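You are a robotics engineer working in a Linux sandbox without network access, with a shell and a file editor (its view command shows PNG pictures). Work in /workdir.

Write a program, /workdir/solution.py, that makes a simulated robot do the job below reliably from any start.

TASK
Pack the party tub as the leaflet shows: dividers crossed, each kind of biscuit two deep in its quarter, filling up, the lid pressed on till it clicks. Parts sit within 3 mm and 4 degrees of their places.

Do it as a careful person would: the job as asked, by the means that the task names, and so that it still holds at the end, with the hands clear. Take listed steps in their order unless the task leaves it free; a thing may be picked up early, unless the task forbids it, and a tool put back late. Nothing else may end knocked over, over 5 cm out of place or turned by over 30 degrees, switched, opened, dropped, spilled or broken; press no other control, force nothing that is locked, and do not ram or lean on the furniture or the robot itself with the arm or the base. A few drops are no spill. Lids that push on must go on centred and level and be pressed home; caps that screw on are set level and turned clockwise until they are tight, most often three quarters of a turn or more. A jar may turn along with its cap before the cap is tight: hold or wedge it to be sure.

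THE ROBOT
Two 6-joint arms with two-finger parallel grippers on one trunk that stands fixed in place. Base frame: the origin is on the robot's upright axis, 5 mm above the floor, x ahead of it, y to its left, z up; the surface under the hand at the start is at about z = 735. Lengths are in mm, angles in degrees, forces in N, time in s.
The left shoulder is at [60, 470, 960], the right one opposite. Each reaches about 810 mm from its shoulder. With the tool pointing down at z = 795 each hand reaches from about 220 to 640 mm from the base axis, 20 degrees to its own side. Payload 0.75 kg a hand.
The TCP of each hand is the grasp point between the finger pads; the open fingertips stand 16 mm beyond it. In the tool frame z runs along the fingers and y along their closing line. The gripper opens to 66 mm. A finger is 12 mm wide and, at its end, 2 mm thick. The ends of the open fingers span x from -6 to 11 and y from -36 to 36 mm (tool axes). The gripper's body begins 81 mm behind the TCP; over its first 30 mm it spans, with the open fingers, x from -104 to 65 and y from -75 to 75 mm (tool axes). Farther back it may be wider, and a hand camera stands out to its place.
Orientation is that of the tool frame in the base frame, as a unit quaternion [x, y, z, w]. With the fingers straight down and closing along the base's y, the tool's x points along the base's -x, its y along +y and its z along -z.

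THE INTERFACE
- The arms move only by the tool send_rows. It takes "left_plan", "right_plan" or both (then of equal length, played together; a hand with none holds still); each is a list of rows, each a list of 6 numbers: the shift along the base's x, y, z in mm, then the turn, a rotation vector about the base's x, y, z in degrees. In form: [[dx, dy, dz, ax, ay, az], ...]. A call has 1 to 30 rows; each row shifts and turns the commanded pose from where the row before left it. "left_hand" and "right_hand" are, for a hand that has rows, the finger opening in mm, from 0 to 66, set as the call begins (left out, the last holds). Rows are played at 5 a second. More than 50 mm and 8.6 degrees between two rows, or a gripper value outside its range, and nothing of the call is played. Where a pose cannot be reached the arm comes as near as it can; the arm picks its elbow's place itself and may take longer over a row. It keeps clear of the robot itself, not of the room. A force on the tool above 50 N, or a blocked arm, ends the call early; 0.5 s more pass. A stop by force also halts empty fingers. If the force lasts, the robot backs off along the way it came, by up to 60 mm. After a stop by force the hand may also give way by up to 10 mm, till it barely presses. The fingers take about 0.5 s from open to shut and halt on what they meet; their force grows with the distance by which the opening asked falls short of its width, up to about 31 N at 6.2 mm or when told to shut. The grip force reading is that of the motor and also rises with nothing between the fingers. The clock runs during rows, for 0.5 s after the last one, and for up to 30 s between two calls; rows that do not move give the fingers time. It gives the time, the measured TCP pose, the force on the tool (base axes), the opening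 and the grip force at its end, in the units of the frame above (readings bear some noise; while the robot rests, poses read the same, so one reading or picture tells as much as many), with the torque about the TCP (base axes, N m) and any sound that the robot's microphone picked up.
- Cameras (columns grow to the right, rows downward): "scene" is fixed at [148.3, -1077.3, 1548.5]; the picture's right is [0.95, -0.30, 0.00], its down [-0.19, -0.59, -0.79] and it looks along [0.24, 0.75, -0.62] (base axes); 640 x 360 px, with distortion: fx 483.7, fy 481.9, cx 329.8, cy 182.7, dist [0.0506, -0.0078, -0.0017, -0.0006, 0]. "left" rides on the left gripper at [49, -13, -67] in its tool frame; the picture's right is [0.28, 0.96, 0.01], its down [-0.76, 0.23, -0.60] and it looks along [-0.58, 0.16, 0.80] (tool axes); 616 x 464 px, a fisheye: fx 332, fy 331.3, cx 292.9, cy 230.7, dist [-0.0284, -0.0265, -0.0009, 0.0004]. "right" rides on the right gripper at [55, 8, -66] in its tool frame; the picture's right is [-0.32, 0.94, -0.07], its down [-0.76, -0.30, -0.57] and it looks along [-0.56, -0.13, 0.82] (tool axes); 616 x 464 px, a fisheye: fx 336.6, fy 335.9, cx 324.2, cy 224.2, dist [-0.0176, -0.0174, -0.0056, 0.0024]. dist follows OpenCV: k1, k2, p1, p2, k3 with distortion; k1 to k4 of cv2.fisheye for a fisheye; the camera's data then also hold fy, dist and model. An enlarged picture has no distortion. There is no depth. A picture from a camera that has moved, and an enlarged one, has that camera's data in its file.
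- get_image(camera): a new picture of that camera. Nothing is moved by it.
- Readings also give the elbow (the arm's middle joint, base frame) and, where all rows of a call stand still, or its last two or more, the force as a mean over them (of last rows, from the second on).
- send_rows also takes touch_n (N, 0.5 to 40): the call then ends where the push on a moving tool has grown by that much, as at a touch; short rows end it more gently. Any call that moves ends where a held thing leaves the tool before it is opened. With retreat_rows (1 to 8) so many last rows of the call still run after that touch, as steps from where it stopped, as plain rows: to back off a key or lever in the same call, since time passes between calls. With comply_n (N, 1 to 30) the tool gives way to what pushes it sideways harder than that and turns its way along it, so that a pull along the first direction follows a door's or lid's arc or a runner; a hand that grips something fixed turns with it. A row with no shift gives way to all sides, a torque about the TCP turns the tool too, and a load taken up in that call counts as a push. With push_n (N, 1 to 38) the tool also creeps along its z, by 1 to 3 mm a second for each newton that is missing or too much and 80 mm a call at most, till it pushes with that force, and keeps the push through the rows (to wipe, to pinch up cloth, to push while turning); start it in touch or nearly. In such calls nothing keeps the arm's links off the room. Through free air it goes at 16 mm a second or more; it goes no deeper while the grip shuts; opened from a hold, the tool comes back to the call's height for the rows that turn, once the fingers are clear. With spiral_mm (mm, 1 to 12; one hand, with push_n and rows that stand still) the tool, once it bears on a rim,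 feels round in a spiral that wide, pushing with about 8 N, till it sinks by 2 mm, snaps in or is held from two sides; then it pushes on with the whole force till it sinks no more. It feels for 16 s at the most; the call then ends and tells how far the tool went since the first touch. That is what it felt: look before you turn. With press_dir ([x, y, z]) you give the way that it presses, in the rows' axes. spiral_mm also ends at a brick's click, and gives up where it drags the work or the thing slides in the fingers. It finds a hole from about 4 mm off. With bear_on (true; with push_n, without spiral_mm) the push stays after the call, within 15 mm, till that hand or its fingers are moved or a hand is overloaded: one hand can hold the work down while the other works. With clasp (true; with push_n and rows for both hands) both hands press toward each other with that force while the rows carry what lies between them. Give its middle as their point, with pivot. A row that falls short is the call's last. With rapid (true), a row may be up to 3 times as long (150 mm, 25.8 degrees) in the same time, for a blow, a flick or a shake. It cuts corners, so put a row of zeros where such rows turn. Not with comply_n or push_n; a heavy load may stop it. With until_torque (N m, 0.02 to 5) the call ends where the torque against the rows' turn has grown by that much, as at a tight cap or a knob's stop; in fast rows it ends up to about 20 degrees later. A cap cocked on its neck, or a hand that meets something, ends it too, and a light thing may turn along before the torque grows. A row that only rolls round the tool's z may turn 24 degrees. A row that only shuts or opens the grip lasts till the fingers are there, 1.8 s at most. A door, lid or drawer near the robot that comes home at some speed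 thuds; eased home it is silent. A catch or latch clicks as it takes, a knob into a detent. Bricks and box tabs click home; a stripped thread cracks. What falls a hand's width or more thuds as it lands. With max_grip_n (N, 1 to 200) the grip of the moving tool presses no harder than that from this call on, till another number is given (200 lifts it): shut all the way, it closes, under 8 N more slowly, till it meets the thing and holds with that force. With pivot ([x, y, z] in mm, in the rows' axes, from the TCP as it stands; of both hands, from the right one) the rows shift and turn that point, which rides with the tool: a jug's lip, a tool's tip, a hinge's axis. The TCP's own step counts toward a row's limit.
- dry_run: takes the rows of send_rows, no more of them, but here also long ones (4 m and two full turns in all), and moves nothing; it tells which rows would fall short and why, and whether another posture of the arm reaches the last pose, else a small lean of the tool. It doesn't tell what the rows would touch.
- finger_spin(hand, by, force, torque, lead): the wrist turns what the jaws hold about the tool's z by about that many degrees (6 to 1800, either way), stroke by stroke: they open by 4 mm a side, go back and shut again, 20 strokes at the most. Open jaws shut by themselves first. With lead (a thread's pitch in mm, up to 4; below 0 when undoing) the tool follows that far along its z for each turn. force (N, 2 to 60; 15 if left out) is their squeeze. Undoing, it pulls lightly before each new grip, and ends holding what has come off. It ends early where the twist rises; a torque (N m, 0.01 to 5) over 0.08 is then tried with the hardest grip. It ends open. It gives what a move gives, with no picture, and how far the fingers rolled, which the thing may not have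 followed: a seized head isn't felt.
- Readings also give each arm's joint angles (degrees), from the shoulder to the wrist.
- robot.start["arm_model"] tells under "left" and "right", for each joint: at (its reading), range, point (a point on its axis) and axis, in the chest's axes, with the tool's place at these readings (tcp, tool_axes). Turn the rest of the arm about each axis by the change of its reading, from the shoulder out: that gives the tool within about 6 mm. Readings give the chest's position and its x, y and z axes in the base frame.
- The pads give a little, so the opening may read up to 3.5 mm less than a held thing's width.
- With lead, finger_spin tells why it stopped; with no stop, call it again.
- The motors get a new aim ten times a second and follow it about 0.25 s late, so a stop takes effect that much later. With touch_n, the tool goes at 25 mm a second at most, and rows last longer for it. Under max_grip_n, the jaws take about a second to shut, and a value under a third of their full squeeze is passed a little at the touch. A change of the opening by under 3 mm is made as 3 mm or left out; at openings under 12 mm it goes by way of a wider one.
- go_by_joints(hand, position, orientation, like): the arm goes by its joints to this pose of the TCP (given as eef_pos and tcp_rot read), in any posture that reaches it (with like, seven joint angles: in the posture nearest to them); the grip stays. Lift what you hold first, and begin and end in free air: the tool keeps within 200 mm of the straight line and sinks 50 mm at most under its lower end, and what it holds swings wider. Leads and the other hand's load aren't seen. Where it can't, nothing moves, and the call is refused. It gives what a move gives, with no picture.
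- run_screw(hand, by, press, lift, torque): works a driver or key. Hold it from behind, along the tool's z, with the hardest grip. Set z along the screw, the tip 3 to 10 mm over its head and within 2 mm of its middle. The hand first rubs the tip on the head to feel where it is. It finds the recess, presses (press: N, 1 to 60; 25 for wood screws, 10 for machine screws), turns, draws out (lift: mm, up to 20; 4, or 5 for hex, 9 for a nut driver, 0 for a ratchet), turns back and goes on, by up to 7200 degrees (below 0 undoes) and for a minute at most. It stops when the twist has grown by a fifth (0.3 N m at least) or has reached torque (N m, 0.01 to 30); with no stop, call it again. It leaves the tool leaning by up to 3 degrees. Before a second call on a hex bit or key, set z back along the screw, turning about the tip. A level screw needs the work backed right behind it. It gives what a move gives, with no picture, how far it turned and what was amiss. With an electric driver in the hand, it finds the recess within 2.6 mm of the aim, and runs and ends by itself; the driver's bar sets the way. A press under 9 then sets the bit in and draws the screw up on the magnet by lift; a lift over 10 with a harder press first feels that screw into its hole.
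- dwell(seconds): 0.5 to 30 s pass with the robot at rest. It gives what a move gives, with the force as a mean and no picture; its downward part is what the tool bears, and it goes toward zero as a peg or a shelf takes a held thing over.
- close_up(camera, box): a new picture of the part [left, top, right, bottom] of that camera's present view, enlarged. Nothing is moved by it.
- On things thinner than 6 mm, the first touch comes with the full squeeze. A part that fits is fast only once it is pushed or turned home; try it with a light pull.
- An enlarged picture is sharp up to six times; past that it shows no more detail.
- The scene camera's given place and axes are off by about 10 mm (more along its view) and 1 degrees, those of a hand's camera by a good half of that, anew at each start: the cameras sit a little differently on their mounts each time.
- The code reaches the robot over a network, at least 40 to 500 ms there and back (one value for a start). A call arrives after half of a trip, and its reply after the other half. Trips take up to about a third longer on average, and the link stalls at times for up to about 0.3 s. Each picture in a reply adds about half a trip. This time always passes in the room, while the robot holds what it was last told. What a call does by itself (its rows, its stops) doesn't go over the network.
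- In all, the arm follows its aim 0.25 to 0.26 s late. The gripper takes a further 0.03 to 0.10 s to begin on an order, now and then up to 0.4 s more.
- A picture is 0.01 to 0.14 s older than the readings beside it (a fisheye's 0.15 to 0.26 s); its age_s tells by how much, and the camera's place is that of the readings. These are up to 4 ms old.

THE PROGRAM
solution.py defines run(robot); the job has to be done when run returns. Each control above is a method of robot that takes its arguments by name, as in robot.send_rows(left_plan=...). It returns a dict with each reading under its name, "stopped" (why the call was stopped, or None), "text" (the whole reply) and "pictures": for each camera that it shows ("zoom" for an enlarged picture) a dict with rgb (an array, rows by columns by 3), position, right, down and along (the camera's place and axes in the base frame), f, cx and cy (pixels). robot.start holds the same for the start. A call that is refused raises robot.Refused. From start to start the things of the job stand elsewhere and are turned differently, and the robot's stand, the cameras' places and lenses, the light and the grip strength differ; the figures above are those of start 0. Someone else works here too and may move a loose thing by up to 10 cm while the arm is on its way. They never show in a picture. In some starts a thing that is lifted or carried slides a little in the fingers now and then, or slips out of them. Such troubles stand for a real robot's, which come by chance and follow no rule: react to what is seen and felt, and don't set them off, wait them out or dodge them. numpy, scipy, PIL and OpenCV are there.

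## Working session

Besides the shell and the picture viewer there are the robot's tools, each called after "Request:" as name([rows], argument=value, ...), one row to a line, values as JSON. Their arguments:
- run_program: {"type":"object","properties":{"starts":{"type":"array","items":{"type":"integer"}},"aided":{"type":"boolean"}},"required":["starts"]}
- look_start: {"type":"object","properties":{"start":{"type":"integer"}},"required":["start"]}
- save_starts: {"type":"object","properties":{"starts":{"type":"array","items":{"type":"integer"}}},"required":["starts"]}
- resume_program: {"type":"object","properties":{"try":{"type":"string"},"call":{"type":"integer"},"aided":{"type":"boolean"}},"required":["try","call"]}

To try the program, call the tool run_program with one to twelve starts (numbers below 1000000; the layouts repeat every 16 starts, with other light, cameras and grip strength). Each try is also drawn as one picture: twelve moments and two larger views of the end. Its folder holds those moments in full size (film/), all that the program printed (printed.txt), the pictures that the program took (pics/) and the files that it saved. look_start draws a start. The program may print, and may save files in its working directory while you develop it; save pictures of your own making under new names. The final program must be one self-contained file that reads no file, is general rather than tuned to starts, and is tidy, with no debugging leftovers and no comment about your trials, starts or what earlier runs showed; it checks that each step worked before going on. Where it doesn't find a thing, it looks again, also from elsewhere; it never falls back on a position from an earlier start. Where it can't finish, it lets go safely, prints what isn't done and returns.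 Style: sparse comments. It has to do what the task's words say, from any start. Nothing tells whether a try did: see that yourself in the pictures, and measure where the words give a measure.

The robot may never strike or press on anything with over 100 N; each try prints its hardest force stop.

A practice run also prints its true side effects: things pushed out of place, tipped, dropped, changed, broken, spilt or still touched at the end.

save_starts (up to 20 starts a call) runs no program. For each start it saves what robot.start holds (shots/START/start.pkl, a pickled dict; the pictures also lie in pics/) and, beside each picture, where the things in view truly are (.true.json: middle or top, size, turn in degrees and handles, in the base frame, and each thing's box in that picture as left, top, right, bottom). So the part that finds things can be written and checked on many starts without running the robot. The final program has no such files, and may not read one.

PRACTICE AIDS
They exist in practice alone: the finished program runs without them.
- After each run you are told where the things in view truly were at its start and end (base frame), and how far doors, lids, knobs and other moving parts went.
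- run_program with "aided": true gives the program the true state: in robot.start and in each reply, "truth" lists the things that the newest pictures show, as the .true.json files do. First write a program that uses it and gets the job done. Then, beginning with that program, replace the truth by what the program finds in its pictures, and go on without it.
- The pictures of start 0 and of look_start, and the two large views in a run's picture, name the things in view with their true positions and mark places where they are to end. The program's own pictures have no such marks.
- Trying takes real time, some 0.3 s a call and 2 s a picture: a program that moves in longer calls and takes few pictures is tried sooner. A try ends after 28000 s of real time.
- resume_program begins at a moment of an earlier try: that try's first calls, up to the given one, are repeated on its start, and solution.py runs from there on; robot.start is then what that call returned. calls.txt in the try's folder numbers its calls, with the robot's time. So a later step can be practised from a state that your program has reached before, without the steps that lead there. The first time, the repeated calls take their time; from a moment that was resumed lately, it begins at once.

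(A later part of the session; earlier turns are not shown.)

```bash
cd /workdir && cat src/e_search.py src/f_arm.py
```

```text
# ---------------------------------------------------------------- searching a picture

TABLE_AREA = np.array([[100.0, -920.0], [800.0, 540.0]])


def around(points, turns):
    return np.concatenate([np.asarray(points, float) @ rot_z(360 * i / turns).T for i in range(turns)])


class Pattern:
    """Probes of three points each: one on the thing, where the channel is high, and two beside it."""

    def __init__(self, channel, probes, step, yaws, scales=(1.0,)):
        self.channel, self.probes, self.step, self.yaws, self.scales = channel, probes, step, yaws, scales

    def search(self, view, camera, base, scale, centre, radius, count):
        """The best upright poses at height base near the centre, as (score, pose)."""
        low = np.maximum(centre[:2] - radius, TABLE_AREA[0])
        size = np.ceil((np.minimum(centre[:2] + radius, TABLE_AREA[1]) - low) / self.step).astype(int)
        if size.min() < 1:
            return []
        rim = int(1.1 * scale * norm(self.probes[..., :2]).max() / self.step) + 2
        ground = low + (np.moveaxis(np.indices(size + 2 * rim), 0, -1) - rim) * self.step
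        image = np.where(view.cover(self.channel) > 0, np.nan, cv2.blur(view.channels[self.channel], (3, 3)))
        levels = {}
        for z in np.unique(self.probes[..., 2]):
            points = np.dstack([ground, np.full(ground.shape[:2], base + z * scale)])
            levels[z] = sample(image, view.project(apply(inverse(camera), points)))
        # one of the two points beside a clear wall may be seen through it
        beside = np.minimum if self.channel == "tint" else np.maximum
        best, best_yaw = np.zeros(size, np.float32), np.zeros(size)
        for yaw, gain in itertools.product(self.yaws, self.scales):
            cells = np.round(self.probes @ rot_z(yaw).T * scale * gain / self.step).astype(int) + rim
            score = np.zeros(size, np.float32)
            for probe, cell in zip(self.probes, cells):
                on, one, other = (levels[z][i:i + size[0], j:j + size[1]] for z, (i, j, _) in zip(probe[:, 2], cell))
                vote = np.clip(on - beside(one, other), -0.3, 0.5)
                score += cv2.patchNaNs(vote, 0)
            score *= 2 / len(self.probes)
            best_yaw[score > best] = yaw
            best = np.maximum(best, score)
        smooth = cv2.GaussianBlur(best, (0, 0), 0.8)
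        found = []
        while len(found) < count and smooth.max() > 0.1:
            i, j = np.unravel_index(smooth.argmax(), smooth.shape)
            found.append((best[i, j], frame(rot_z(best_yaw[i, j]), [*(low + self.step * np.array([i, j])), base])))
            cv2.circle(smooth, (int(j), int(i)), int(20 / self.step), 0, -1)
        return found


TUB_PATTERN = Pattern("tint", around([[[73, y, 23], [89, y, 47], [84, y, 0]] for y in np.linspace(-60, 60, 9)], 4),
                      3.0, range(0, 90, 5), (0.94, 1.0, 1.06))
LID_PATTERN = Pattern("red", around([[[75, y, 10], [90, y, 10], [60, y, 10]] for y in np.linspace(-55, 55, 6)], 4),
                      3.0, range(0, 90, 5), (0.94, 1.0, 1.06))
DIVIDER_PATTERN = Pattern("pale", around([[[x, 0, 17], [x, 14, 17], [x, -14, 17]] for x in np.linspace(6, 70, 9)], 2),
                          1.5, range(0, 180, 3))
BISCUIT_PATTERN = Pattern("colour", around([[[r, 0, 8], [28, 0, 5], [28, 0, 5]] for r in (12, 17)], 12), 2.0, [0])


KINDS = ("pandan", "butter", "chocolate", "strawberry")
HUE_LIMITS = (-140, -88, -51, -11, 45)
# front left, front right, back right, back left: in the tub, and as drawn on the leaflet
QUARTERS = 39.4 * np.array([[-1, 1], [-1, -1], [1, -1], [1, 1]])
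DRAWN_ANGLES = np.radians([198, 295, 20, 112])


def hue_of(rgb):
    red, blue = np.log(rgb[..., 0] / rgb[..., 1]), np.log(rgb[..., 2] / rgb[..., 1])
    return np.degrees(np.arctan2(blue, red)), np.hypot(red, blue)


def visible(view, image, T, points):
    """Values of an image at points of a frame given in the camera's; NaN where they are covered."""
    pixels = view.project(apply(T, points))
    values = sample(image, pixels)
    values[~(sample(view.hidden, pixels) < 0.5)] = np.nan
    return values


def biscuit_kind(view, T):
    """The kind of the biscuit at this pose, if it has the colour of one and a filling on top."""
    colours = []
    for points in (ring(15, 11, 24), ring(5, 9, 12)):
        values = visible(view, view.rgb, T, points)
        if np.isnan(values).mean() > 0.6:
            return None
        colours.append(np.nanmedian(values, 0))
    body, filling = colours
    hue, strength = hue_of(body)
    index = np.searchsorted(HUE_LIMITS, hue) - 1
    if strength < 0.2 or not 0 <= index < 4:
        return None
    redder = np.log(filling[0] / filling[1] * body[1] / body[0])
    return KINDS[index] if redder * (1 if index < 2 else -1) > 0.13 else None


def slot_scores(view, T):
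    """For a divider known only by its long edges: {slot: (score, shift of its middle along it)}."""
    along = np.arange(-140, 140.1, 0.5)
    face = np.copysign(1.5, inverse(T)[1, 3])

    def profile(channel, y, z):
        points = np.c_[along, np.full(len(along), y), np.full(len(along), z)]
        values = ndimage.convolve1d(visible(view, view.channels[channel], T, points), np.ones(3) / 3)
        return lambda shift: np.roll(values, -int(round(2 * shift)))

    def vote(values, most):
        return np.clip(np.nan_to_num(values) / most, 0, 1)

    def gap(channel, y, z, most):
        at = profile(channel, y, z)
        return vote(np.minimum(at(-5), at(5)) - at(0), most)

    top = profile("light", 0, DIVIDER_HEIGHT)
    ends = sum(vote(top(s * (DIVIDER_HALF - 3)) - top(s * (DIVIDER_HALF + 3)), 0.3) for s in (-1, 1))
    slots = {1: gap("pale", -face / 2, DIVIDER_HEIGHT, 0.4) + gap("light", 0, DIVIDER_HEIGHT, 0.4),
             -1: gap("pale", face, 3, 0.4) + gap("pale", face, 9, 0.4)}
    scores = {slot: ndimage.gaussian_filter1d(ends / 2 + slots[slot] - slots[-slot] / 2, 2) * (abs(along) < 55)
              for slot in slots}
    return {slot: (score.max(), along[score.argmax()]) for slot, score in scores.items()}


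def drawn_order(sheet):
    """Finds four different biscuits drawn round a point of a flattened leaflet: score, kinds, (row, column)."""
    hue, strength = hue_of(sheet)
    paper = ndimage.uniform_filter(ndimage.maximum_filter(sheet.min(2), 31), 31)
    bright = sheet.max(2) > 0.55 * paper
    marks = {"pandan": (-140 < hue) & (hue < -88) & (strength > 0.2),
             "butter": (-88 < hue) & (hue < -42) & (strength > 0.28) & bright,
             "chocolate": (-70 < hue) & (hue < -5) & (strength > 0.12) & (strength < 0.9) & ~bright,
             "strawberry": (-15 < hue) & (hue < 45) & (strength > 0.18) & (strength < 0.75) & bright}
    marks = {kind: ndimage.maximum_filter(ndimage.gaussian_filter(mark.astype(float), 6), 5)
             for kind, mark in marks.items()}
    results = []
    for radius in (19, 23, 28):
        shifts = np.round(radius * np.c_[-np.sin(DRAWN_ANGLES), np.cos(DRAWN_ANGLES)]).astype(int)
        at = [{kind: np.roll(mark, -shift, (0, 1)) for kind, mark in marks.items()} for shift in shifts]
        for order in itertools.permutations(KINDS):
            score = np.min([place[kind] for place, kind in zip(at, order)], 0)
            results.append((score.max(), order, np.unravel_index(score.argmax(), score.shape)))
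    return max(results)
# ---------------------------------------------------------------- moving an arm

REACH = 580.0
TREMOR = np.array([0.08, 0.12, 0.16, 0.16, 0.15, 0.16])
COMPLIANCE = np.array([0, 0.011, 0.0073, 0, 0, 0])
FINGERTIP = np.array([3.4, 0.0, 16.0])


def pointing(heading, pitch=0.0):
    """The tool pointing down with its camera looking along the heading, the fingers pitched that way."""
    return rot_z(heading) @ rot_y(-pitch) @ np.diag([-1.0, 1.0, -1.0])


def tips_at(R, point):
    return frame(R, point - R @ FINGERTIP)


class Arm:
    """Friction makes each joint trail its command by some slack, so the command leads by as much."""

    def __init__(self, robot, world, side):
        self.robot, self.world, self.side = robot, world, side
        self.reply = robot.start
        self.sounds = []
        self.held = None
        self.command = self.joints - self.sag(self.joints)
        self.friction = np.array([0.13, 1.22, 0.37, 0.12, 0.25, 0.16])
        # for each joint, the covariance of its command and its friction
        self.cov = np.array([np.diag([0.1, (0.2 * f) ** 2]) for f in self.friction])

    @property
    def joints(self):
        return self.world.joints[self.side]

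    @property
    def pose(self):
        return self.world.pose(self.side)

    @property
    def tips(self):
        return apply(self.pose, FINGERTIP)

    @property
    def opening(self):
        return self.reply[self.side + "_opening"]

    def bearing(self, point):
        x, y = (point - SHOULDERS[self.side])[:2]
        return np.degrees(np.arctan2(y, x))

    def reaches(self, T):
        q = self.world.joints_for(self.side, T)
        T = forward(self.side, q)
        wrist, body = wrist_of(self.side, T), apply(T, [0, 0, -95])
        trunk = 216 + max(50 * abs(T[0, 1]), -36 * T[0, 0]) - 39 * (body[2] > 940)
        return (130 < norm(wrist[:2]) and norm(wrist) < REACH and (body[0] > trunk or abs(body[1]) > 350)
                and abs(q[3]) < 70 and 6 < q[4] < 120 and abs(q[5]) < 165)

    def load(self, q):
        return norm(wrist_of(self.side, forward(self.side, q))[:2]) / 500

    def slack(self, q):
        return self.friction * [1, 0.3 + 0.7 * self.load(q), 1, 1, 1, 1]

    def sag(self, q):
        return np.array([0, 1.42 * self.load(q), max(1.1 * np.sin(np.radians(q[1] + q[2])) - 0.58, 0), 0, 0, 0])

    def send(self, rows, opening=None, **options):
        options[self.side + "_plan"] = np.round(rows, 4).tolist()
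        if opening is not None:
            options[self.side + "_hand"] = float(np.clip(opening, 0, 66))
        self.reply = self.robot.send_rows(**options)
        if self.reply.get("heard"):
            self.sounds.append(str(self.reply["heard"]))
        for side in SHOULDERS:
            self.world.moved(side, read_joints(self.reply, side))
        return self.reply

    def follow(self, path, **options):
        """Plays joint waypoints. Returns why the move was stopped, if it was."""
        q, run, commands = self.joints, np.zeros(6), [self.command]
        for target in path:
            step = target - q
            step *= (step * run > 0) | (abs(step) > 0.6 * TREMOR)
            run = np.where(run * step < 0, step, run + step)
            q = q + step
            commands.append(target - self.sag(target) + np.sign(run) * self.slack(target))
        rows = []
        for a, b in zip(commands, commands[1:]):
            row = difference(forward(self.side, b), forward(self.side, a))
            parts = int(max(norm(row[:3]) / 48, norm(row[3:]) / 8.3)) + 1
            rows += [row / parts] * parts
        rows += [np.zeros(6)] * 2
        for i in range(0, len(rows), 30):
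            if self.send(rows[i:i + 30], **options)["stopped"]:
                self.forget_command()
                return self.reply["stopped"]
        self.cov[:, 0, 0] += TREMOR ** 2 * (0.06 + norm(commands[-1] - self.command) / 100)
        self.command = commands[-1]
        self.learn(np.sign(run) * ((run + self.joints - q) * np.sign(run) > TREMOR))
        return None

    def learn(self, dragged):
        slack = self.slack(self.joints)
        lead = self.command - self.joints + self.sag(self.joints)
        for j in range(6):
            way = dragged[j] or np.sign(lead[j]) * (abs(lead[j]) > slack[j])
            if way:
                effect = np.array([-1.0, way * slack[j] / self.friction[j]])
                gain = self.cov[j] @ effect / (effect @ self.cov[j] @ effect + TREMOR[j] ** 2)
                change = gain * (lead[j] - way * slack[j])
                self.command[j] += change[0]
                self.friction[j] = max(self.friction[j] + change[1], 0.02)
                self.cov[j] -= np.outer(gain, effect @ self.cov[j])

    def forget_command(self):
        self.command = self.joints - self.sag(self.joints)
        self.cov[:, 0, 0] = 4.0

    def glide(self, *poses, step=30.0, **options):
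        """Moves along straight lines through these poses."""
        path = [self.joints]
        for T in poses:
            start, goal = path[-1], self.world.joints_for(self.side, T)
            A, B = forward(self.side, start), forward(self.side, goal)
            turn = max(norm(difference(B, A)[3:]), abs(goal[5] - start[5]) / 1.5)
            count = int(max(norm(B[:3, 3] - A[:3, 3]) / step, turn / 7.5)) + 1
            for t in np.arange(1, count + 1) / count:
                q = backward(self.side, frame(unit(((1 - t) * A + t * B)[:3, :3].T).T, ((1 - t) * A + t * B)[:3, 3]))
                path.append(np.r_[q[:5], (1 - t) * start[5] + t * goal[5]])
        return self.follow(path[1:], **options)

    def miss(self, T, lever=40.0, upright=0.5):
        """How far the tool is from a pose, in mm, counting turns at the end of a lever."""
        error = difference(T, self.pose)
        return norm(np.r_[error[:2], upright * error[2], lever * np.radians(error[3:])])

    def go(self, *poses, within=None, lever=40.0, upright=0.5, **options):
        """Glides through the poses and, if asked, corrects until it is near enough to the last one."""
        stopped = self.glide(*poses, **options)
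        for attempt in range(10):
            if stopped:
                raise Failed(f"the {self.side} arm was stopped: {stopped}")
            if within is None or self.miss(poses[-1], lever, upright) < within + 0.04 * attempt ** 2:
                return
            stopped = self.glide(poses[-1])
        raise Failed(f"the {self.side} arm did not get to its place")

    def grip(self, opening, force=None):
        options = {} if force is None else {"max_grip_n": force}
        self.send(np.zeros((4, 6)), opening, **options)
        return self.opening

    def press(self, force):
        """Bears straight down from where the tool is, loading only the joints that carry the force."""
        q = self.joints
        drop = np.array([forward(self.side, q)[2, 3] - forward(self.side, q + 0.01 * e)[2, 3] for e in np.eye(6)])
        strain = force * drop / 0.01 * COMPLIANCE
        goal = q - self.sag(q) + strain + np.clip(strain, 0, self.slack(q)) * [0, 1, 0, 0, 0, 0]
        row = difference(forward(self.side, goal), forward(self.side, self.command))
        self.command = goal
        if self.send([row / 6] * 6 + [np.zeros(6)] * 4)["stopped"]:
            self.forget_command()
```

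```bash
cd /workdir && cat src/g_eyes.py
```

```text
# ---------------------------------------------------------------- finding and following things

class Thing:
    def __init__(self, shape, pattern, level, symmetry, radius, height):
        self.shape, self.pattern, self.level, self.symmetry = shape, pattern, level, symmetry
        self.bounds = np.r_[ring(radius, 0, 16), ring(radius, height, 16)]


TUB = Thing(tub_shape, TUB_PATTERN, 0.0, 90, 105, TUB_HEIGHT)
LID = Thing(lid_shape, LID_PATTERN, BOARD_TOP, 90, 105, LID_RIM)
BISCUIT = Thing(biscuit_shape, BISCUIT_PATTERN, TRAY_FLOOR, 1, 50, BISCUIT_HEIGHT)
BISCUITS = {kind: Thing(partial(biscuit_shape, girth=girth), BISCUIT_PATTERN, TRAY_FLOOR, 1, 50, BISCUIT_HEIGHT)
            for kind, girth in zip(KINDS, (0.99, 1.003, 1.014, 0.993))}
SLOTS = {"lower divider": 1, "upper divider": -1}


def divider(slot, channel):
    return Thing(lambda eye: divider_shape(eye, slot, channel), DIVIDER_PATTERN, BOARD_TOP, 180, 90, DIVIDER_HEIGHT)


class Eyes:
    """Takes pictures and feeds what they show to the filter."""

    def __init__(self, robot, world, arms):
        self.robot, self.world, self.arms = robot, world, arms
        self.things = {}
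        self.loose = {}
        self.as_laid_out = True
        self.serial = itertools.count(1)
        self.lenses = {camera: View(picture, camera) for camera, picture in robot.start["pictures"].items()}

    def calibrate(self, side, view):
        """Finds where a hand's camera truly sits from the outline of the fingers."""
        def shape(eye):
            return finger_shape(eye, self.arms[side].opening)

        T = self.world.pose(side, view.camera)
        pieces = apply(T, shape(inverse(T)[:3, 3])[0][1])
        inward = 3 * edge_normals(view.project(pieces))
        shifts = np.array(list(itertools.product(range(-20, 21), range(-20, 21), range(-21, 22, 3))), float)
        pixels = view.project(pieces[:, 0] + shifts[:, None])
        light = np.minimum(view.channels["light"], 1.2)
        score = np.nansum(sample(light, pixels - inward) - sample(light, pixels + inward), 1)
        fit = self.world.fit(view, side, shape, shifted(T, shifts[score.argmax()]), 2.5)
        if fit.share > 0.7:
            self.world.accept(view, side, fit)
        return fit.share > 0.7

    def take(self, camera, points=None):
        """A new picture, enlarged round these points of the base frame where that helps."""
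        lens, picture = self.lenses[camera], None
        if points is not None:
            pixels = lens.project(apply(inverse(self.world.pose(lens.camera)), points))
            low, high = np.clip(pixels.min(0), 0, lens.size), np.clip(pixels.max(0), 0, lens.size)
            if 20 < (high - low).min() and (high - low).max() < 430:
                box = [int(v) for v in np.r_[low, high]]
                picture = self.robot.close_up(camera=camera, box=box)["pictures"]["zoom"]
        if picture is None:
            picture = self.robot.get_image(camera=camera)["pictures"][camera]
        return View(picture, camera)

    def look(self, camera, *names):
        """A picture of the named things, or the whole view, with the robot masked."""
        points = [apply(self.world.pose(name), self.things[name].bounds * self.world.scale) for name in names]
        return self.mask(self.take(camera, np.concatenate(points) if points else None))

    def mask(self, view):
        for side, arm in self.arms.items():
            T = self.world.pose(side, view.camera)
            for finger in (-1, 1):
                taper = np.concatenate([finger_corners(arm.opening, finger, length) for length in (15, 30, 45, 60)])
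                knuckle = [[x, finger * (arm.opening / 2 + y), z]
                           for half, inner, outer, z in ((16, 4, 18, -22), (20, 4, 32, -29), (24, 6, 34, -44))
                           for x in (-half, half) for y in (inner, outer)]
                for part in (apply(T, taper), apply(T, knuckle)):
                    if part[:, 2].min() > 5:
                        view.hide(part)
        black = ((view.channels["light"] < 0.5) & (view.channels["colour"] < 0.45)).astype(np.float32)
        view.hidden += cv2.dilate(cv2.erode(black, np.ones((7, 7), np.uint8)), np.ones((11, 11), np.uint8))
        return view

    def candidates(self, view, thing, centre, radius, count):
        world = self.world
        base = world.pose("table")[2, 3] + thing.level * world.scale
        return thing.pattern.search(view, world.pose(view.camera), base, world.scale, centre, radius, count)

    def stand(self, name, thing, T):
        """Enters a thing as standing upright at about this place."""
        local = inverse(self.world.pose("table")) @ T
        anchor = frame(rot_z(yaw_of(local)), [*local[:2, 3], thing.level * self.world.scale])
        self.things[name] = thing
        if thing is TUB:
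            play = spread(25, 0.1, 0.1, 10)
        else:
            play = spread(25, 0.5, 0.4, 10) if self.as_laid_out else spread(25, 4, 3, 10)
        self.world.link(name, "table", anchor, play)

    def placed(self, view, fit):
        """The pose of a fit in the base frame."""
        return self.world.pose(view.camera) @ frame(fit.pose[:3, :3], fit.pose[:3, 3] * self.world.scale)

    def trial(self, view, thing, T, reach=7.0):
        """Fits a thing near this pose without any change to what is known."""
        self.stand("trial", thing, T)
        return self.world.fit(view, "trial", thing.shape, reach=reach)

    def adopt(self, view, name, thing, T, share=0.6, count=22, reach=7.0):
        """Enters a thing afresh if the picture shows it near this pose."""
        fit = self.trial(view, thing, T, reach)
        good = fit.share >= share and fit.count >= count and fit.surprise < 5
        if good:
            self.stand(name, thing, T)
            self.world.accept(view, name, fit)
        return good

    def track(self, view, name, share=0.6, count=16, start=None):
        """Refines a thing that is about where it is thought to be."""
        reach = None
        if start is not None:
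            start, reach = inverse(self.world.pose(view.camera)) @ start, 6.0
            start[:3, 3] /= self.world.scale
        fit = self.world.fit(view, name, self.things[name].shape, start, reach)
        good = fit.share >= share and fit.count >= count and fit.surprise < 5
        if good:
            self.world.accept(view, name, fit)
        return good

    def find(self, view, name):
        """Tracks the tub or the lid, and searches round its place if it is not there."""
        if self.track(view, name, share=0.68):
            return True
        thing, last = self.things[name], self.world.pose(name)
        for _, T in self.candidates(view, thing, last[:3, 3], 130, 3):
            T = frame(rot_z(yaw_of(last) + wrap(yaw_of(T) - yaw_of(last), thing.symmetry)), T[:3, 3])
            if self.track(view, name, 0.65, 22, T) or self.adopt(view, name, thing, T, 0.7, 30):
                return True
        return False

    def in_tub(self, point, margin=0.0):
        return ("tub" in self.things
                and abs(apply(inverse(self.world.pose("tub")), point)[:2]).max() < TUB_HALF * self.world.scale + margin)

    def notice_biscuits(self, view):
        """Brings the list of biscuits outside the tub up to date. Returns those that the picture shows."""
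        camera, seen = self.world.pose(view.camera), []
        for score, T in self.candidates(view, BISCUIT, camera[:3, 3], 420, 24):
            if score < 0.6 or self.in_tub(T[:3, 3]):
                continue
            fit = self.trial(view, BISCUIT, T)
            kind, T = biscuit_kind(view, fit.pose), frame(p=self.placed(view, fit)[:3, 3])
            if kind is None or fit.share < 0.7 or fit.count < 24:
                continue
            distances = {name: norm(self.world.pose(name)[:2, 3] - T[:2, 3])
                         for name in self.loose if self.loose[name] == kind}
            name = min(distances, key=distances.get, default=None)
            if name is None or distances[name] > 36:
                name = f"{kind} biscuit {next(self.serial)}"
            if name not in seen and (name in self.loose and self.track(view, name, start=T)
                                     or self.adopt(view, name, BISCUITS[kind], T)):
                self.loose[name] = kind
                seen.append(name)
        for name in set(self.loose) - set(seen):
            colour = visible(view, view.channels["colour"], self.world.pose(name, view.camera), ring(14, 8, 12))
            if (colour < 0.3).mean() > 0.9 and not self.in_tub(self.world.pose(name)[:3, 3]):
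                del self.loose[name]
        return seen

    def divider_lines(self, view, centre, radius):
        """Poses of up to two upright dividers on the board, unsure along their length."""
        lines = []
        for score, T in self.candidates(view, divider(0, "pale"), centre, radius, 14):
            if score > 0.55 and all(abs(apply(inverse(other), T[:3, 3])[1]) > 14 for other in lines):
                lines.append(T)
        return lines[:2]

    def identify_dividers(self, view, centre, wanted):
        """Tells the dividers apart by their slots and enters the wanted ones. Returns those entered."""
        options = []
        for index, T in enumerate(self.divider_lines(view, centre, 110)):
            fit = self.trial(view, divider(0, "pale"), T, 5.0)
            if fit.share > 0.45:
                for slot, (score, shift) in slot_scores(view, fit.pose).items():
                    middle = self.placed(view, fit) @ frame(p=(shift * self.world.scale, 0, 0))
                    options.append((score, index, slot, middle))
        found = {}
        for score, index, slot, T in sorted(options, key=lambda option: -option[0]):
            name = next((name for name in wanted if SLOTS[name] == slot and name not in found), None)
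            if (score > 1.2 and name and index not in found.values()
                    and self.adopt(view, name, divider(slot, "pale"), T, 0.5, 18, 2.5)):
                found[name] = index
        return list(found)

    def clutter(self, view, points):
        """How much edge or colour the picture shows at points of the base frame, from 0 to 1; NaN if unseen."""
        light = np.log(view.channels["light"])
        edges = cv2.morphologyEx(cv2.blur(light, (3, 3)), cv2.MORPH_GRADIENT, np.ones((3, 3), np.uint8))
        image = np.clip(np.maximum(edges / 0.2 - 0.25, view.channels["colour"] / 0.3 - 1), 0, 1)
        return visible(view, image, inverse(self.world.pose(view.camera)), points)

    def read_leaflet(self, side):
        """The kinds in the order of the quarters, if this camera sees them drawn behind the tub."""
        tub = self.world.pose("tub")
        camera = inverse(self.world.pose(side + " camera"))
        up, across = np.mgrid[420:30:-1, 450:-450:-1]
        plane = apply(tub, np.dstack([300 + 0.57 * up, across, 0.82 * up]))

        def read(view, points):
            return drawn_order(np.nan_to_num(visible(view, view.rgb, camera, points), nan=0.5))

        score, _, (row, column) = read(self.look(side), plane)
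        if score < 0.04:
            return None
        panel = plane[max(row - 55, 0):row + 55, max(column - 55, 0):column + 55]
        score, order, _ = read(self.take(side, panel[::10, ::10].reshape(-1, 3)), panel)
        return order if score > 0.15 else None
```

```bash
cd /workdir && sed -n 1,300p src/h_job.py
```

```text
# ---------------------------------------------------------------- the job

CLEAR_HEIGHT = 92.0
SOFT_GRIP, FULL_GRIP = 5, 200
BISCUIT_TOLERANCE = 2.2


def cheapest(options, what):
    """The plan of the cheapest (cost, arm, poses, plan) whose poses the arm reaches."""
    for _, arm, poses, plan in sorted(options, key=lambda option: option[0]):
        if all(arm.reaches(T) for T in poses):
            return plan
    raise Failed(f"{what} is out of reach")


class Job:
    def __init__(self, robot):
        self.world = World(robot.start)
        self.arms = {side: Arm(robot, self.world, side) for side in SHOULDERS}
        self.left, self.right = self.arms["left"], self.arms["right"]
        self.eyes = Eyes(robot, self.world, self.arms)
        self.order = None
        self.tray_spots = []
        self.fitted = []
        self.stacks = [[] for _ in QUARTERS]
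        self.lost = []

    # ------------------------------------------------------------ getting about

    def place(self, name, offset=(0, 0, 0)):
        return apply(self.world.pose(name), np.array(offset) * self.world.scale)

    def on_table(self, x, y, height=0.0):
        return np.array([x, y, self.world.pose("table")[2, 3] + height])

    def raised(self, T):
        return shifted(T, UP * max(self.on_table(0, 0, CLEAR_HEIGHT)[2] - apply(T, FINGERTIP)[2], 0))

    def rise(self, arm):
        T = self.raised(arm.pose)
        if T[2, 3] > arm.pose[2, 3] + 8:
            arm.go(shifted(arm.pose, 4 * UP), shifted(arm.pose, 8 * UP), T, step=12)

    def park(self, arm):
        T = frame(pointing(0), SHOULDERS[arm.side] + [260, 0, 20])
        if norm(difference(T, arm.pose)[:3]) > 40:
            self.rise(arm)
            arm.go(shifted(arm.pose, UP * max(T[2, 3] - 60 - arm.pose[2, 3], 0) / 2), T)

    def travel(self, arm, T, **options):
        """Goes to a pose over the top of everything, with the other arm out of the way."""
        other = self.left if arm is self.right else self.right
        if np.sign(SHOULDERS[arm.side][1]) * (T[1, 3] - other.pose[1, 3]) < 380:
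            self.park(other)
        if norm(T[:2, 3] - arm.pose[:2, 3]) < 15 and norm(difference(T, arm.pose)[3:]) < 8:
            arm.go(T, step=12, **options)
        else:
            self.rise(arm)
            arm.go(self.raised(T), T, **options)

    def aim(self, arm, target, distance, heading=None, pitch=0, **options):
        """Brings a point into the part of the hand camera's view that the fingers leave free."""
        eye = self.world.pose(arm.side + " camera", arm.side)[:3, 3]
        spot = eye + distance * unit(np.array([-0.27, -eye[1] / 170, 1.0]))
        wanted, fuss = (arm.bearing(target), 0.04) if heading is None else (heading, 0.5)
        plans = []
        for lean, turn in itertools.product(range(pitch, 50, 5), range(-120, 121, 30)):
            R = pointing(wanted + turn, lean)
            T = frame(R, target - R @ spot)
            plans.append((lean + fuss * abs(turn), arm, [T], T))
        self.travel(arm, cheapest(plans, f"a view of {np.round(target[:2])}"), **options)

    def nearest_arm(self, point):
        return min(self.arms.values(), key=lambda arm: norm(point - SHOULDERS[arm.side]))

    def locate(self, arm, name):
        """Finds the tub or the lid again, from ever farther off."""
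        for distance, x, y in ((230, 0, 0), (320, 0, 0), (320, 0, -110), (320, 0, 110), (320, 100, 0), (320, -70, 0)):
            self.aim(arm, self.place(name) + [x, y, 20], distance)
            if self.eyes.find(self.eyes.look(arm.side), name):
                return
        raise Failed(f"the {name} is no longer to be seen")

    # ------------------------------------------------------------ looking the table over

    def tour(self):
        """Pictures of the whole table, the likeliest parts first."""
        for x in (380, 500, 270):
            for arm, ys in ((self.right, (-90, -250, -410, -570)), (self.left, (300, 150, 0))):
                for y in ys:
                    self.aim(arm, self.on_table(x, y), 330, 0, -10, opening=66)
                    yield self.eyes.look(arm.side), y == 0

    def survey(self):
        eyes, tubs = self.eyes, []
        for side, arm in self.arms.items():
            if not eyes.calibrate(side, eyes.lenses[side]):
                self.aim(arm, self.on_table(380, SHOULDERS[side][1] / 4), 300, 0, opening=66)
                if not eyes.calibrate(side, eyes.take(side)):
                    raise Failed(f"the {side} camera does not show the fingers")
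        for view, round_done in self.tour():
            below = self.world.pose(view.camera)[:3, 3]
            if "lid" not in eyes.things:
                any(score > 0.6 and eyes.adopt(view, "lid", LID, T, 0.75, 40)
                    for score, T in eyes.candidates(view, LID, below, 350, 2))
            elif norm((self.place("lid") - below)[:2]) < 300:
                eyes.find(view, "lid")
            eyes.notice_biscuits(view)
            tubs += eyes.candidates(view, TUB, below, 350, 6)
            if round_done and "lid" in eyes.things and self.pick_out_tub(tubs):
                self.tray_spots = [self.place(name) for name in eyes.loose]
                eyes.as_laid_out = False
                return
        raise Failed("the tub and its lid were not found")

    def pick_out_tub(self, candidates):
        tried = []
        for _, T in sorted(candidates, key=lambda candidate: -candidate[0]):
            centre = T[:3, 3]
            if (len(tried) == 4 or norm(centre - self.place("lid")) < 130
                    or any(norm(centre - other) < 60 for other in tried)
                    or any(norm(centre - self.place(name)) < 85 for name in self.eyes.loose)):
                continue
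            tried.append(centre)
            arm = self.nearest_arm(centre)
            self.aim(arm, centre + 20 * UP, 230)
            view = self.eyes.look(arm.side)
            for _, near in self.eyes.candidates(view, TUB, centre, 110, 3):
                if self.eyes.adopt(view, "tub", TUB, frame(rot_z(wrap(yaw_of(near), 90)), near[:3, 3]), 0.7, 32):
                    return True
        return False

    def read_leaflet(self):
        for across, pitch, distance in ((-40, 40, 400), (100, 40, 400), (-160, 35, 360), (220, 35, 360)):
            target = self.place("tub", (370, across, 110))
            arm = self.nearest_arm(self.place("tub", (0, across, 0)))
            self.aim(arm, target, distance, yaw_of(self.world.pose("tub")), pitch, opening=66)
            self.order = self.eyes.read_leaflet(arm.side)
            if self.order:
                return
        raise Failed("the leaflet could not be read")

    # ------------------------------------------------------------ taking and letting go

    def close_on(self, arm, name, force, least, most, play):
        opening = arm.grip(0, force)
        if not least < opening < most:
            arm.grip(max(opening, most) + 6)
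            raise Failed(f"the fingers missed the {name}")
        arm.held = name
        self.world.link(name, arm.side, self.world.pose(name, arm.side), play)

    def let_go(self, arm, wider):
        arm.held = None
        arm.grip(arm.opening + wider)
        self.rise(arm)

    def contents(self):
        return self.fitted + [stack[-1] for stack in self.stacks if stack]

    def hover(self, arm, target, **options):
        """Holds a thing at a pose over the tub until a picture of both confirms it."""
        self.world.fade("tub", 1.0, spread(0.7, 0, 0, 0.3))
        for _ in range(5):
            self.travel(arm, target(), within=1.6, **options)
            view = self.eyes.look(arm.side)
            self.eyes.track(view, arm.held, 0.5, 6)
            rim = arm.held != "lid" and self.eyes.track(view, "tub", 0.6, 10)
            if 2 * rim + sum(self.eyes.track(view, name, 0.65, 14) for name in self.contents()) < 2:
                self.locate(arm, "tub")
            elif arm.miss(target(), **options) < 3.5:
                return
        raise Failed(f"the {arm.held} could not be lined up with the tub")

    def look_into_tub(self, arm, towards=(0, 0)):
        """Measures the tub and its contents from above. Returns the parts that are about where they should be."""
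        self.world.fade("tub", 1.0, spread(1.5, 0, 0, 0.7))
        for _ in range(2):
            self.aim(arm, self.place("tub", (*towards, 20)), 185, pitch=-10, opening=66)
            view = self.eyes.look(arm.side)
            if self.eyes.find(view, "tub"):
                return [name for name in self.contents() if self.eyes.track(view, name)]
            self.locate(arm, "tub")
        raise Failed("the tub cannot be made out")

    def room(self, T, opening):
        """The least gap between the fingers and the tub's walls or dividers, with the tool at this pose."""
        k, local, gaps = self.world.scale, inverse(self.world.pose("tub")) @ T, [50.0]
        for side in (-1, 1):
            tip, root = apply(local, finger_corners(opening, side)).reshape(2, 4, 3)

            def below(z):
                return np.r_[tip, tip + (root - tip) * np.maximum((z - tip[:, 2:]) / (root - tip)[:, 2:], 0)]

            if tip[:, 2].min() < TUB_HEIGHT * k:
                points = below(TUB_HEIGHT * k)
                beyond = abs(points[:, :2]) - np.interp(points[:, 2:], [0, TUB_HEIGHT * k], [TUB_FOOT_HALF, TUB_HALF]) * k
                outside = beyond.min(0).max()
                inside = min(-beyond.max() - 2.5,
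                             (below((TUB_FLOOR + DIVIDER_HEIGHT) * k)[:, :2] * np.sign(tip[:, :2].mean(0))).min() - 1.5)
                gaps.append(max(inside, outside))
        return min(gaps)

    # ------------------------------------------------------------ dividers

    def find_divider(self, name):
        eyes, arm = self.eyes, self.right
        guesses = [self.place(name)] if name in eyes.things else []
        away = unit((self.place("lid") - self.place("tub")) * [1, 1, 0])
        guesses += [self.place("lid") + 150 * rot_z(turn) @ away for turn in (0, 50, -50, 110, -110)]
        for guess in guesses:
            guess = np.maximum(guess, [230, -np.inf, 0])
            self.aim(arm, guess, 280, 0, opening=66)
            lines = eyes.divider_lines(eyes.look(arm.side), guess, 150)
            for T in lines:
                centre = T[:3, 3]
                heading = wrap(yaw_of(T), 180)
                across = rot_z(heading)[:, 1]
                across = across * np.sign(across @ (centre - self.place("lid")))
                for side in (1, -1):
                    self.aim(arm, centre + 75 * side * across + 17 * UP, 210, heading)
                    view = eyes.mask(eyes.take(arm.side, centre + ring(115, 17, 12)))
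                    if name in eyes.identify_dividers(view, centre, [name]):
                        return
        raise Failed(f"the {name} was not found")

    def divider_seat(self, name, flip, height=0.0):
        turn = 90 * (SLOTS[name] > 0) + flip
        return self.world.pose("tub") @ frame(rot_z(turn), (TUB_FLOOR * self.world.scale + height) * UP)

    def take_divider(self, name):
        world, arm = self.world, self.right
        self.find_divider(name)
        options = []
        for turn, along, pitch, flip in itertools.product((0, 180), (22, -22), range(0, 31, 5), (0, 180)):
            tips = rot_z(turn) @ [along, 0, DIVIDER_HEIGHT * world.scale - 13]
            hold = tips_at(pointing(turn, pitch), tips)
            poses = [world.pose(name) @ hold, self.divider_seat(name, flip) @ hold]
            twist = sum(abs(world.joints_for(arm.side, T)[5]) for T in poses)
            options.append((pitch + 12 * (along < 0) + twist / 30, arm, poses, (hold, flip)))
        hold, self.flip = cheapest(options, f"the {name}")

        def grasp(height):
            return shifted(world.pose(name) @ hold, height * UP)

        self.travel(arm, grasp(30), within=2, opening=20)
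        if not self.eyes.track(self.eyes.look(arm.side), name, 0.45, 8):
            raise Failed(f"the {name} has moved")
        arm.go(grasp(20), within=1.5)
        arm.go(grasp(0), within=1.2, step=5)
        self.eyes.track(self.eyes.look(arm.side), name, 0.45, 6)
        if arm.miss(grasp(0)) > 1.2:
            arm.go(grasp(0), within=1.2)
        self.close_on(arm, name, FULL_GRIP, 0.8, 6, [0.7, 1, 0.7, 1.5, 0.7, 0.7])
        self.eyes.track(self.eyes.look(arm.side), name, 0.5, 5)
        self.eyes.things[name] = divider(SLOTS[name], "warm")
        arm.go(shifted(arm.pose, 25 * UP), step=5)
        return arm

    def fit_divider(self, name):
        world = self.world
        arm = self.holder() or self.take_divider(name)

        def seat(height):
            return self.divider_seat(name, self.flip, height) @ inverse(world.pose(name, arm.side))

        self.hover(arm, lambda: seat(57), lever=76)
        arm.go(seat(49), within=1.2, lever=76, upright=0.3, step=4)
        arm.go(seat(38), within=1.4, lever=76, upright=0.3, step=3)
        for height in (24, 10, 0.5):
            arm.go(seat(height), step=3)
            if arm.pose[2, 3] - seat(height)[2, 3] > 4.5:
                raise Failed(f"the {name} stuck on its way down")
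        self.let_go(arm, 10)
        world.link(name, "tub", inverse(world.pose("tub")) @ self.divider_seat(name, self.flip), spread(1, 2, 1.5, 0.7))
        self.fitted.append(name)
        self.look_into_tub(arm, (-25, -25))

    def holder(self):
        return next((arm for arm in self.arms.values() if arm.held), None)

    # ------------------------------------------------------------ biscuits

    def biscuit_seat(self, quarter, layer):
        return self.place("tub", [*QUARTERS[quarter], TUB_FLOOR + layer * BISCUIT_HEIGHT])

    def quarter_plan(self, arm, quarter, layer, normal=None):
        """(pitch, turn) to hold a biscuit level in its quarter, the fingers square to the dividers, or None."""
        seat, yaw = self.biscuit_seat(quarter, layer), yaw_of(self.world.pose("tub"))
        plans = []
        for turn, pitch in itertools.product((-180, -90, 0, 90), range(-6, 22, 3)):
            R = pointing(yaw + turn, pitch)
            tilt = 0 if normal is None else np.degrees(np.arccos(min(R[2] @ normal, 1)))
            if tilt < 12 and all(arm.reaches(tips_at(R, seat + height * UP)) for height in (8, 66)):
                plans.append((abs(pitch) + tilt ** 2 / 10 + abs(wrap(yaw + turn - arm.bearing(seat))) / 45, pitch, turn))
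        return min(plans)[1:] if plans else None

    def least_pitch(self, arm, point):
        bearing = arm.bearing(point)
        turns = (0, 90, -90, 120, -120) if point[0] < 280 else (0,)
```

```bash
cd /workdir && sed -n 301,560p src/h_job.py
```

```text
        return next((pitch for pitch in range(0, 37, 3) for turn in turns
                     if arm.reaches(tips_at(pointing(bearing + turn, pitch), point))), np.inf)

    def choose_biscuit(self, kind, arm):
        def known():
            return [name for name in self.eyes.loose if self.eyes.loose[name] == kind]

        if not known():
            for view, _ in self.tour():
                self.eyes.notice_biscuits(view)
                if known():
                    break
            else:
                raise Failed(f"no {kind} biscuit was found")
        return min(known(), key=lambda name: (not self.eyes.in_tub(self.place(name)),
                                              self.least_pitch(arm, self.place(name)),
                                              norm(self.place(name) - SHOULDERS[arm.side])))

    def biscuit_hold(self, arm, name, view, pitch):
        """How best to take a biscuit as it lies: the tool's turn, the tips' offset from its middle, the opening."""
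        width = 2 * BISCUIT_RADIUS * self.world.scale
        middle, normal = self.place(name, BISCUIT_HEIGHT / 2 * UP), self.world.pose(name)[:3, 2]
        inside, near = self.eyes.in_tub(middle), self.eyes.in_tub(middle, 55)
        opening = width + (5 if inside else 11)
        pads = around([[x, width / 2 + y, 0] for x in (-8, -4, 0, 4, 8) for y in (4, 6, 8, 10, 13)], 2)
        options = []
        for heading in yaw_of(self.world.pose("tub")) + np.arange(0, 360, 15):
            cost = abs(wrap(heading - arm.bearing(middle))) / 45
            if not inside:
                cost += 60 * np.nan_to_num(self.eyes.clutter(view, middle + pads @ rot_z(heading).T), nan=0.3).mean()
            for lean, roll, back in itertools.product(range(-24, 25, 6) if inside else range(-36, 37, 3),
                                                      (0, -5, 5)[:1 + 2 * inside], (0, -5, 5)[:1 + 2 * inside]):
                R = pointing(heading, lean) @ rot([roll, 0, 0])
                offset = back * rot_z(heading)[:, 0] + 1.5 * inside * UP
                T = tips_at(R, middle + offset)
                pinch = 12 * max(1.5 - self.room(T, opening), 0) if near else 0
                options.append((cost + pinch + abs(lean - pitch) + abs(back) + 100 * abs(R[:, 1] @ normal),
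                                arm, [T, T @ frame(p=-24 * UP)], (R, offset, opening)))
        return cheapest(options, f"the {name}")

    def take_biscuit(self, arm, name, pitch):
        eyes, width = self.eyes, 2 * BISCUIT_RADIUS * self.world.scale
        inside, view = eyes.in_tub(self.place(name)), None
        if not inside:
            self.aim(arm, self.place(name, (0, 0, 8)), 180, opening=66)
            view = eyes.look(arm.side)
            if name not in eyes.notice_biscuits(view):
                eyes.loose.pop(name, None)
                raise Failed(f"the {name} has moved")
        R, offset, opening = self.biscuit_hold(arm, name, view, pitch)

        def grasp(distance):
            return tips_at(R, self.place(name, BISCUIT_HEIGHT / 2 * UP) + offset - distance * R[:, 2])

        self.travel(arm, grasp(45 if inside else 24), within=2, opening=opening)
        view = eyes.look(arm.side)
        if not eyes.track(view, name):
            eyes.notice_biscuits(view)
            raise Failed(f"the {name} has moved")
        arm.go(grasp(11), within=1.3, step=6)
        arm.go(grasp(0), within=1.4, upright=0.8, step=4)
        self.close_on(arm, name, SOFT_GRIP, width - 7, width + 5, spread(1.5, 1, 2, 1))
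        del eyes.loose[name]
        if inside:
            arm.go(arm.pose @ frame(p=-40 * UP), step=8)
        self.rise(arm)

    def free_spot(self, giver, taker):
        """A clear place on the tray or the table that both arms reach."""
        eyes = self.eyes
        self.aim(giver, self.on_table(360, 10), 330, opening=None)
        view = eyes.look(giver.side)
        eyes.notice_biscuits(view)
        tray = cv2.convexHull(np.float32(self.tray_spots)[:, :2].copy())
        patch = np.concatenate([ring(radius, 3, 2 * radius) for radius in range(4, 37, 3)])
        others = [self.place(other) for other in eyes.loose]
        options = []
        for x, y in itertools.product(range(240, 480, 10), range(-120, 130, 10)):
            on_tray = cv2.pointPolygonTest(tray, (x, y), True) > -20
            spot = self.on_table(x, y, TRAY_FLOOR * on_tray)
            if eyes.in_tub(spot, 50) or any(norm(spot - other) < 56 for other in others):
                continue
            clutter = np.nan_to_num(eyes.clutter(view, spot + patch), nan=0.2).mean()
            if clutter < 0.25:
                there, back = self.least_pitch(giver, spot), self.least_pitch(taker, spot + [0, 0, 30])
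                if back <= 12 and there <= 18:
                    cost = 200 * clutter + there + back + 10 * (not on_tray) + norm(spot - SHOULDERS[taker.side]) / 15
                    options.append((cost, giver, [], spot))
        return cheapest(options, "a free place between the arms")

    def set_down(self, giver, taker):
        """Sets the held biscuit down where the taker gets a good hold of it."""
        name, spot = giver.held, self.free_spot(giver, taker)
        normal = self.world.pose(name, giver.side)[:3, 2]

        def rest(R, height):
            middle = apply(self.world.pose(name, giver.side), BISCUIT_HEIGHT / 2 * UP)
            depth = BISCUIT_HEIGHT / 2 * abs(R[2] @ normal) + BISCUIT_RADIUS * norm(R[:2] @ normal)
            return frame(R, spot + (depth + height) * UP - R @ middle)

        options = []
        for turn, lean in itertools.product(range(-120, 121, 30), range(-36, 37, 3)):
            R = pointing(giver.bearing(spot) + turn, lean)
            options.append((abs(turn) / 45 + abs(lean) / 10 - 300 * abs(R[2] @ normal), giver, [rest(R, 0), rest(R, 25)], R))
        R = cheapest(options, "the place between the arms")
        self.travel(giver, rest(R, 25), within=2.5)
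        self.eyes.track(self.eyes.look(giver.side), name, 0.5, 10)
        giver.go(rest(R, 8), within=2, upright=1, step=8)
        giver.go(rest(R, 1.5), step=3)
        self.let_go(giver, 10)
        self.world.link(name, "table", frame(p=spot - self.on_table(0, 0)), spread(4, 2, 1, 1))
        self.eyes.loose[name] = name.split()[0]

    def fetch_biscuit(self, quarter, layer):
        """Gets a biscuit of the right kind into a hand that can seat it, by way of the other hand if need be."""
        plans = {arm: self.quarter_plan(arm, quarter, layer) for arm in self.arms.values()}
        pitches = {arm: plan[0] for arm, plan in plans.items() if plan}
        if not pitches:
            raise Failed("the tub is out of reach")
        packer = min(pitches, key=lambda arm: (pitches[arm], arm is self.left))
        for _ in range(4):
            arm = self.holder()
            if arm is None:
                name = self.choose_biscuit(self.order[quarter], packer)
                needs = {arm: self.least_pitch(arm, self.place(name)) for arm in self.arms.values()}
                direct = [arm for arm in pitches if max(needs[arm] - 6, pitches[arm]) <= pitches[packer] + 3]
                arm = min(direct or needs, key=lambda arm: needs[arm] + pitches.get(arm, 0) * bool(direct))
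                self.take_biscuit(arm, name, pitches[arm] if direct else 3)
            plan = self.quarter_plan(arm, quarter, layer, self.world.pose(arm.held, arm.side)[:3, 2])
            if plan and plan[0] <= pitches[packer] + 6:
                return arm, plan
            self.set_down(arm, packer)
        raise Failed("the biscuit could not be brought within reach")

    def pack_biscuit(self, quarter, layer):
        world = self.world
        arm, (pitch, turn) = self.fetch_biscuit(quarter, layer)
        name = arm.held

        def seat(height):
            R = pointing(yaw_of(world.pose("tub")) + turn, pitch)
            middle = apply(world.pose(name, arm.side), BISCUIT_HEIGHT / 2 * UP)
            return frame(R, self.biscuit_seat(quarter, layer) + (height + BISCUIT_HEIGHT / 2) * UP - R @ middle)

        self.hover(arm, lambda: seat(58 - 12 * layer))
        wider = 4.5 + 2 * layer
        low = next((height for height in range(2, 9) if self.room(seat(height), arm.opening + wider) > 0.8), 9)
        arm.go(seat(low + 8), within=1.5, step=10)
        view = self.eyes.look(arm.side)
        for part in [name, "tub"] + self.contents():
            self.eyes.track(view, part, 0.65, 10)
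        arm.go(seat(low), within=0.9, lever=20, upright=0.35, step=3)
        self.let_go(arm, wider)
        world.link(name, "tub", frame(p=np.r_[QUARTERS[quarter], TUB_FLOOR + layer * BISCUIT_HEIGHT] * world.scale),
                   spread(3, 0.5, 1, 1))
        self.stacks[quarter].append(name)
        seen = name in self.look_into_tub(arm, QUARTERS[quarter] / 2)
        error = norm((self.place(name) - self.biscuit_seat(quarter, layer))[:2])
        if not seen or error > BISCUIT_TOLERANCE:
            self.eyes.loose[self.stacks[quarter].pop()] = self.order[quarter]
            raise Failed(f"the {name} lies {error:.1f} mm from its place")

    # ------------------------------------------------------------ the lid

    def lid_seat(self, turn, height=0.0):
        return self.world.pose("tub") @ frame(rot_z(turn), (LID_SEAT * self.world.scale + height) * UP)

    def take_lid(self):
        world, arm = self.world, self.right
        self.locate(arm, "lid")
        options = []
        for heading, pitch, turn in itertools.product(range(0, 360, 15), range(0, 31, 5), range(0, 360, 90)):
            hold = tips_at(pointing(heading, pitch), (16 * world.scale + pitch / 10) * UP)
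            poses = [world.pose("lid") @ hold, self.lid_seat(turn) @ hold]
            twist = sum(abs(world.joints_for(arm.side, T)[5]) for T in poses)
            options.append((pitch + twist / 45 + abs(wrap(heading, 90)) / 10, arm, poses, (hold, turn)))
        hold, self.flip = cheapest(options, "the lid")

        def grasp(height):
            return shifted(world.pose("lid") @ hold, height * UP)

        self.travel(arm, grasp(40), within=2, opening=46)
        if not self.eyes.track(self.eyes.look(arm.side), "lid"):
            raise Failed("the lid has moved")
        arm.go(grasp(22), within=2)
        arm.go(grasp(0), within=1.3, step=6)
        self.close_on(arm, "lid", FULL_GRIP, 17, 33, spread(1.5, 1, 1.5, 2))
        arm.go(shifted(arm.pose, 80 * UP), step=10)
        return arm

    def set_lid(self):
        world = self.world
        arm = self.holder() or self.take_lid()

        def seat(height):
            return self.lid_seat(self.flip, height) @ inverse(world.pose("lid", arm.side))

        self.hover(arm, lambda: seat(60), lever=80)
        self.hover(arm, lambda: seat(20), lever=80)
        arm.sounds.clear()
        arm.go(seat(11), within=1.1, lever=80, upright=0.3, step=3)
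        arm.go(seat(2.5), step=2)
        self.let_go(arm, 18)
        world.link("lid", "tub", inverse(world.pose("tub")) @ self.lid_seat(self.flip, 1), spread(1, 2, 1, 1))

    def press_lid(self):
        arm = self.right
        knob = self.place("lid", (0, 0, KNOB_TOP))
        R = pointing(arm.bearing(knob), self.least_pitch(arm, knob))
        arm.go(shifted(arm.pose, 15 * UP))
        arm.go(tips_at(R, knob + 25 * UP), opening=0)
        arm.go(tips_at(R, knob + 10 * UP), within=1.5)
        arm.go(tips_at(R, knob), step=2)
        for force in (8, 14, 20, 25, 30, 34, 38, 41):
            arm.press(force)
            if any("snap" in sound or "click" in sound for sound in arm.sounds):
                break
        arm.press(0)
        arm.go(shifted(arm.pose, 10 * UP), shifted(arm.pose, 80 * UP), step=10)
        arm.grip(66)
        self.eyes.track(self.eyes.look(arm.side), "lid")

    # ------------------------------------------------------------ the whole

    def steps(self):
        yield "look the table over", self.survey, ()
        yield "read the leaflet", self.read_leaflet, ()
        for name in SLOTS:
            yield f"fit the {name}", self.fit_divider, (name,)
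        for layer, quarter in itertools.product(range(2), range(4)):
            yield f"pack quarter {quarter + 1}, layer {layer + 1}", self.pack_biscuit, (quarter, layer)
        yield "set the lid on", self.set_lid, ()
        yield "press the lid home", self.press_lid, ()

    def recover(self):
        for arm in self.arms.values():
            if arm.held and arm.grip(0) < 0.8:
                arm.held = None
            self.rise(arm)


def run(robot):
    job = Job(robot)
    steps = list(job.steps())
    for index, (label, step, arguments) in enumerate(steps):
        for _ in range(4):
            try:
                step(*arguments)
                break
            except (Failed, robot.Refused) as problem:
                print(f"{label}: {problem}")
                job.recover()
        else:
            print("Not done:", "; ".join(label for label, _, _ in steps[index:]))
            break
    for arm in job.arms.values():
        job.park(arm)
```

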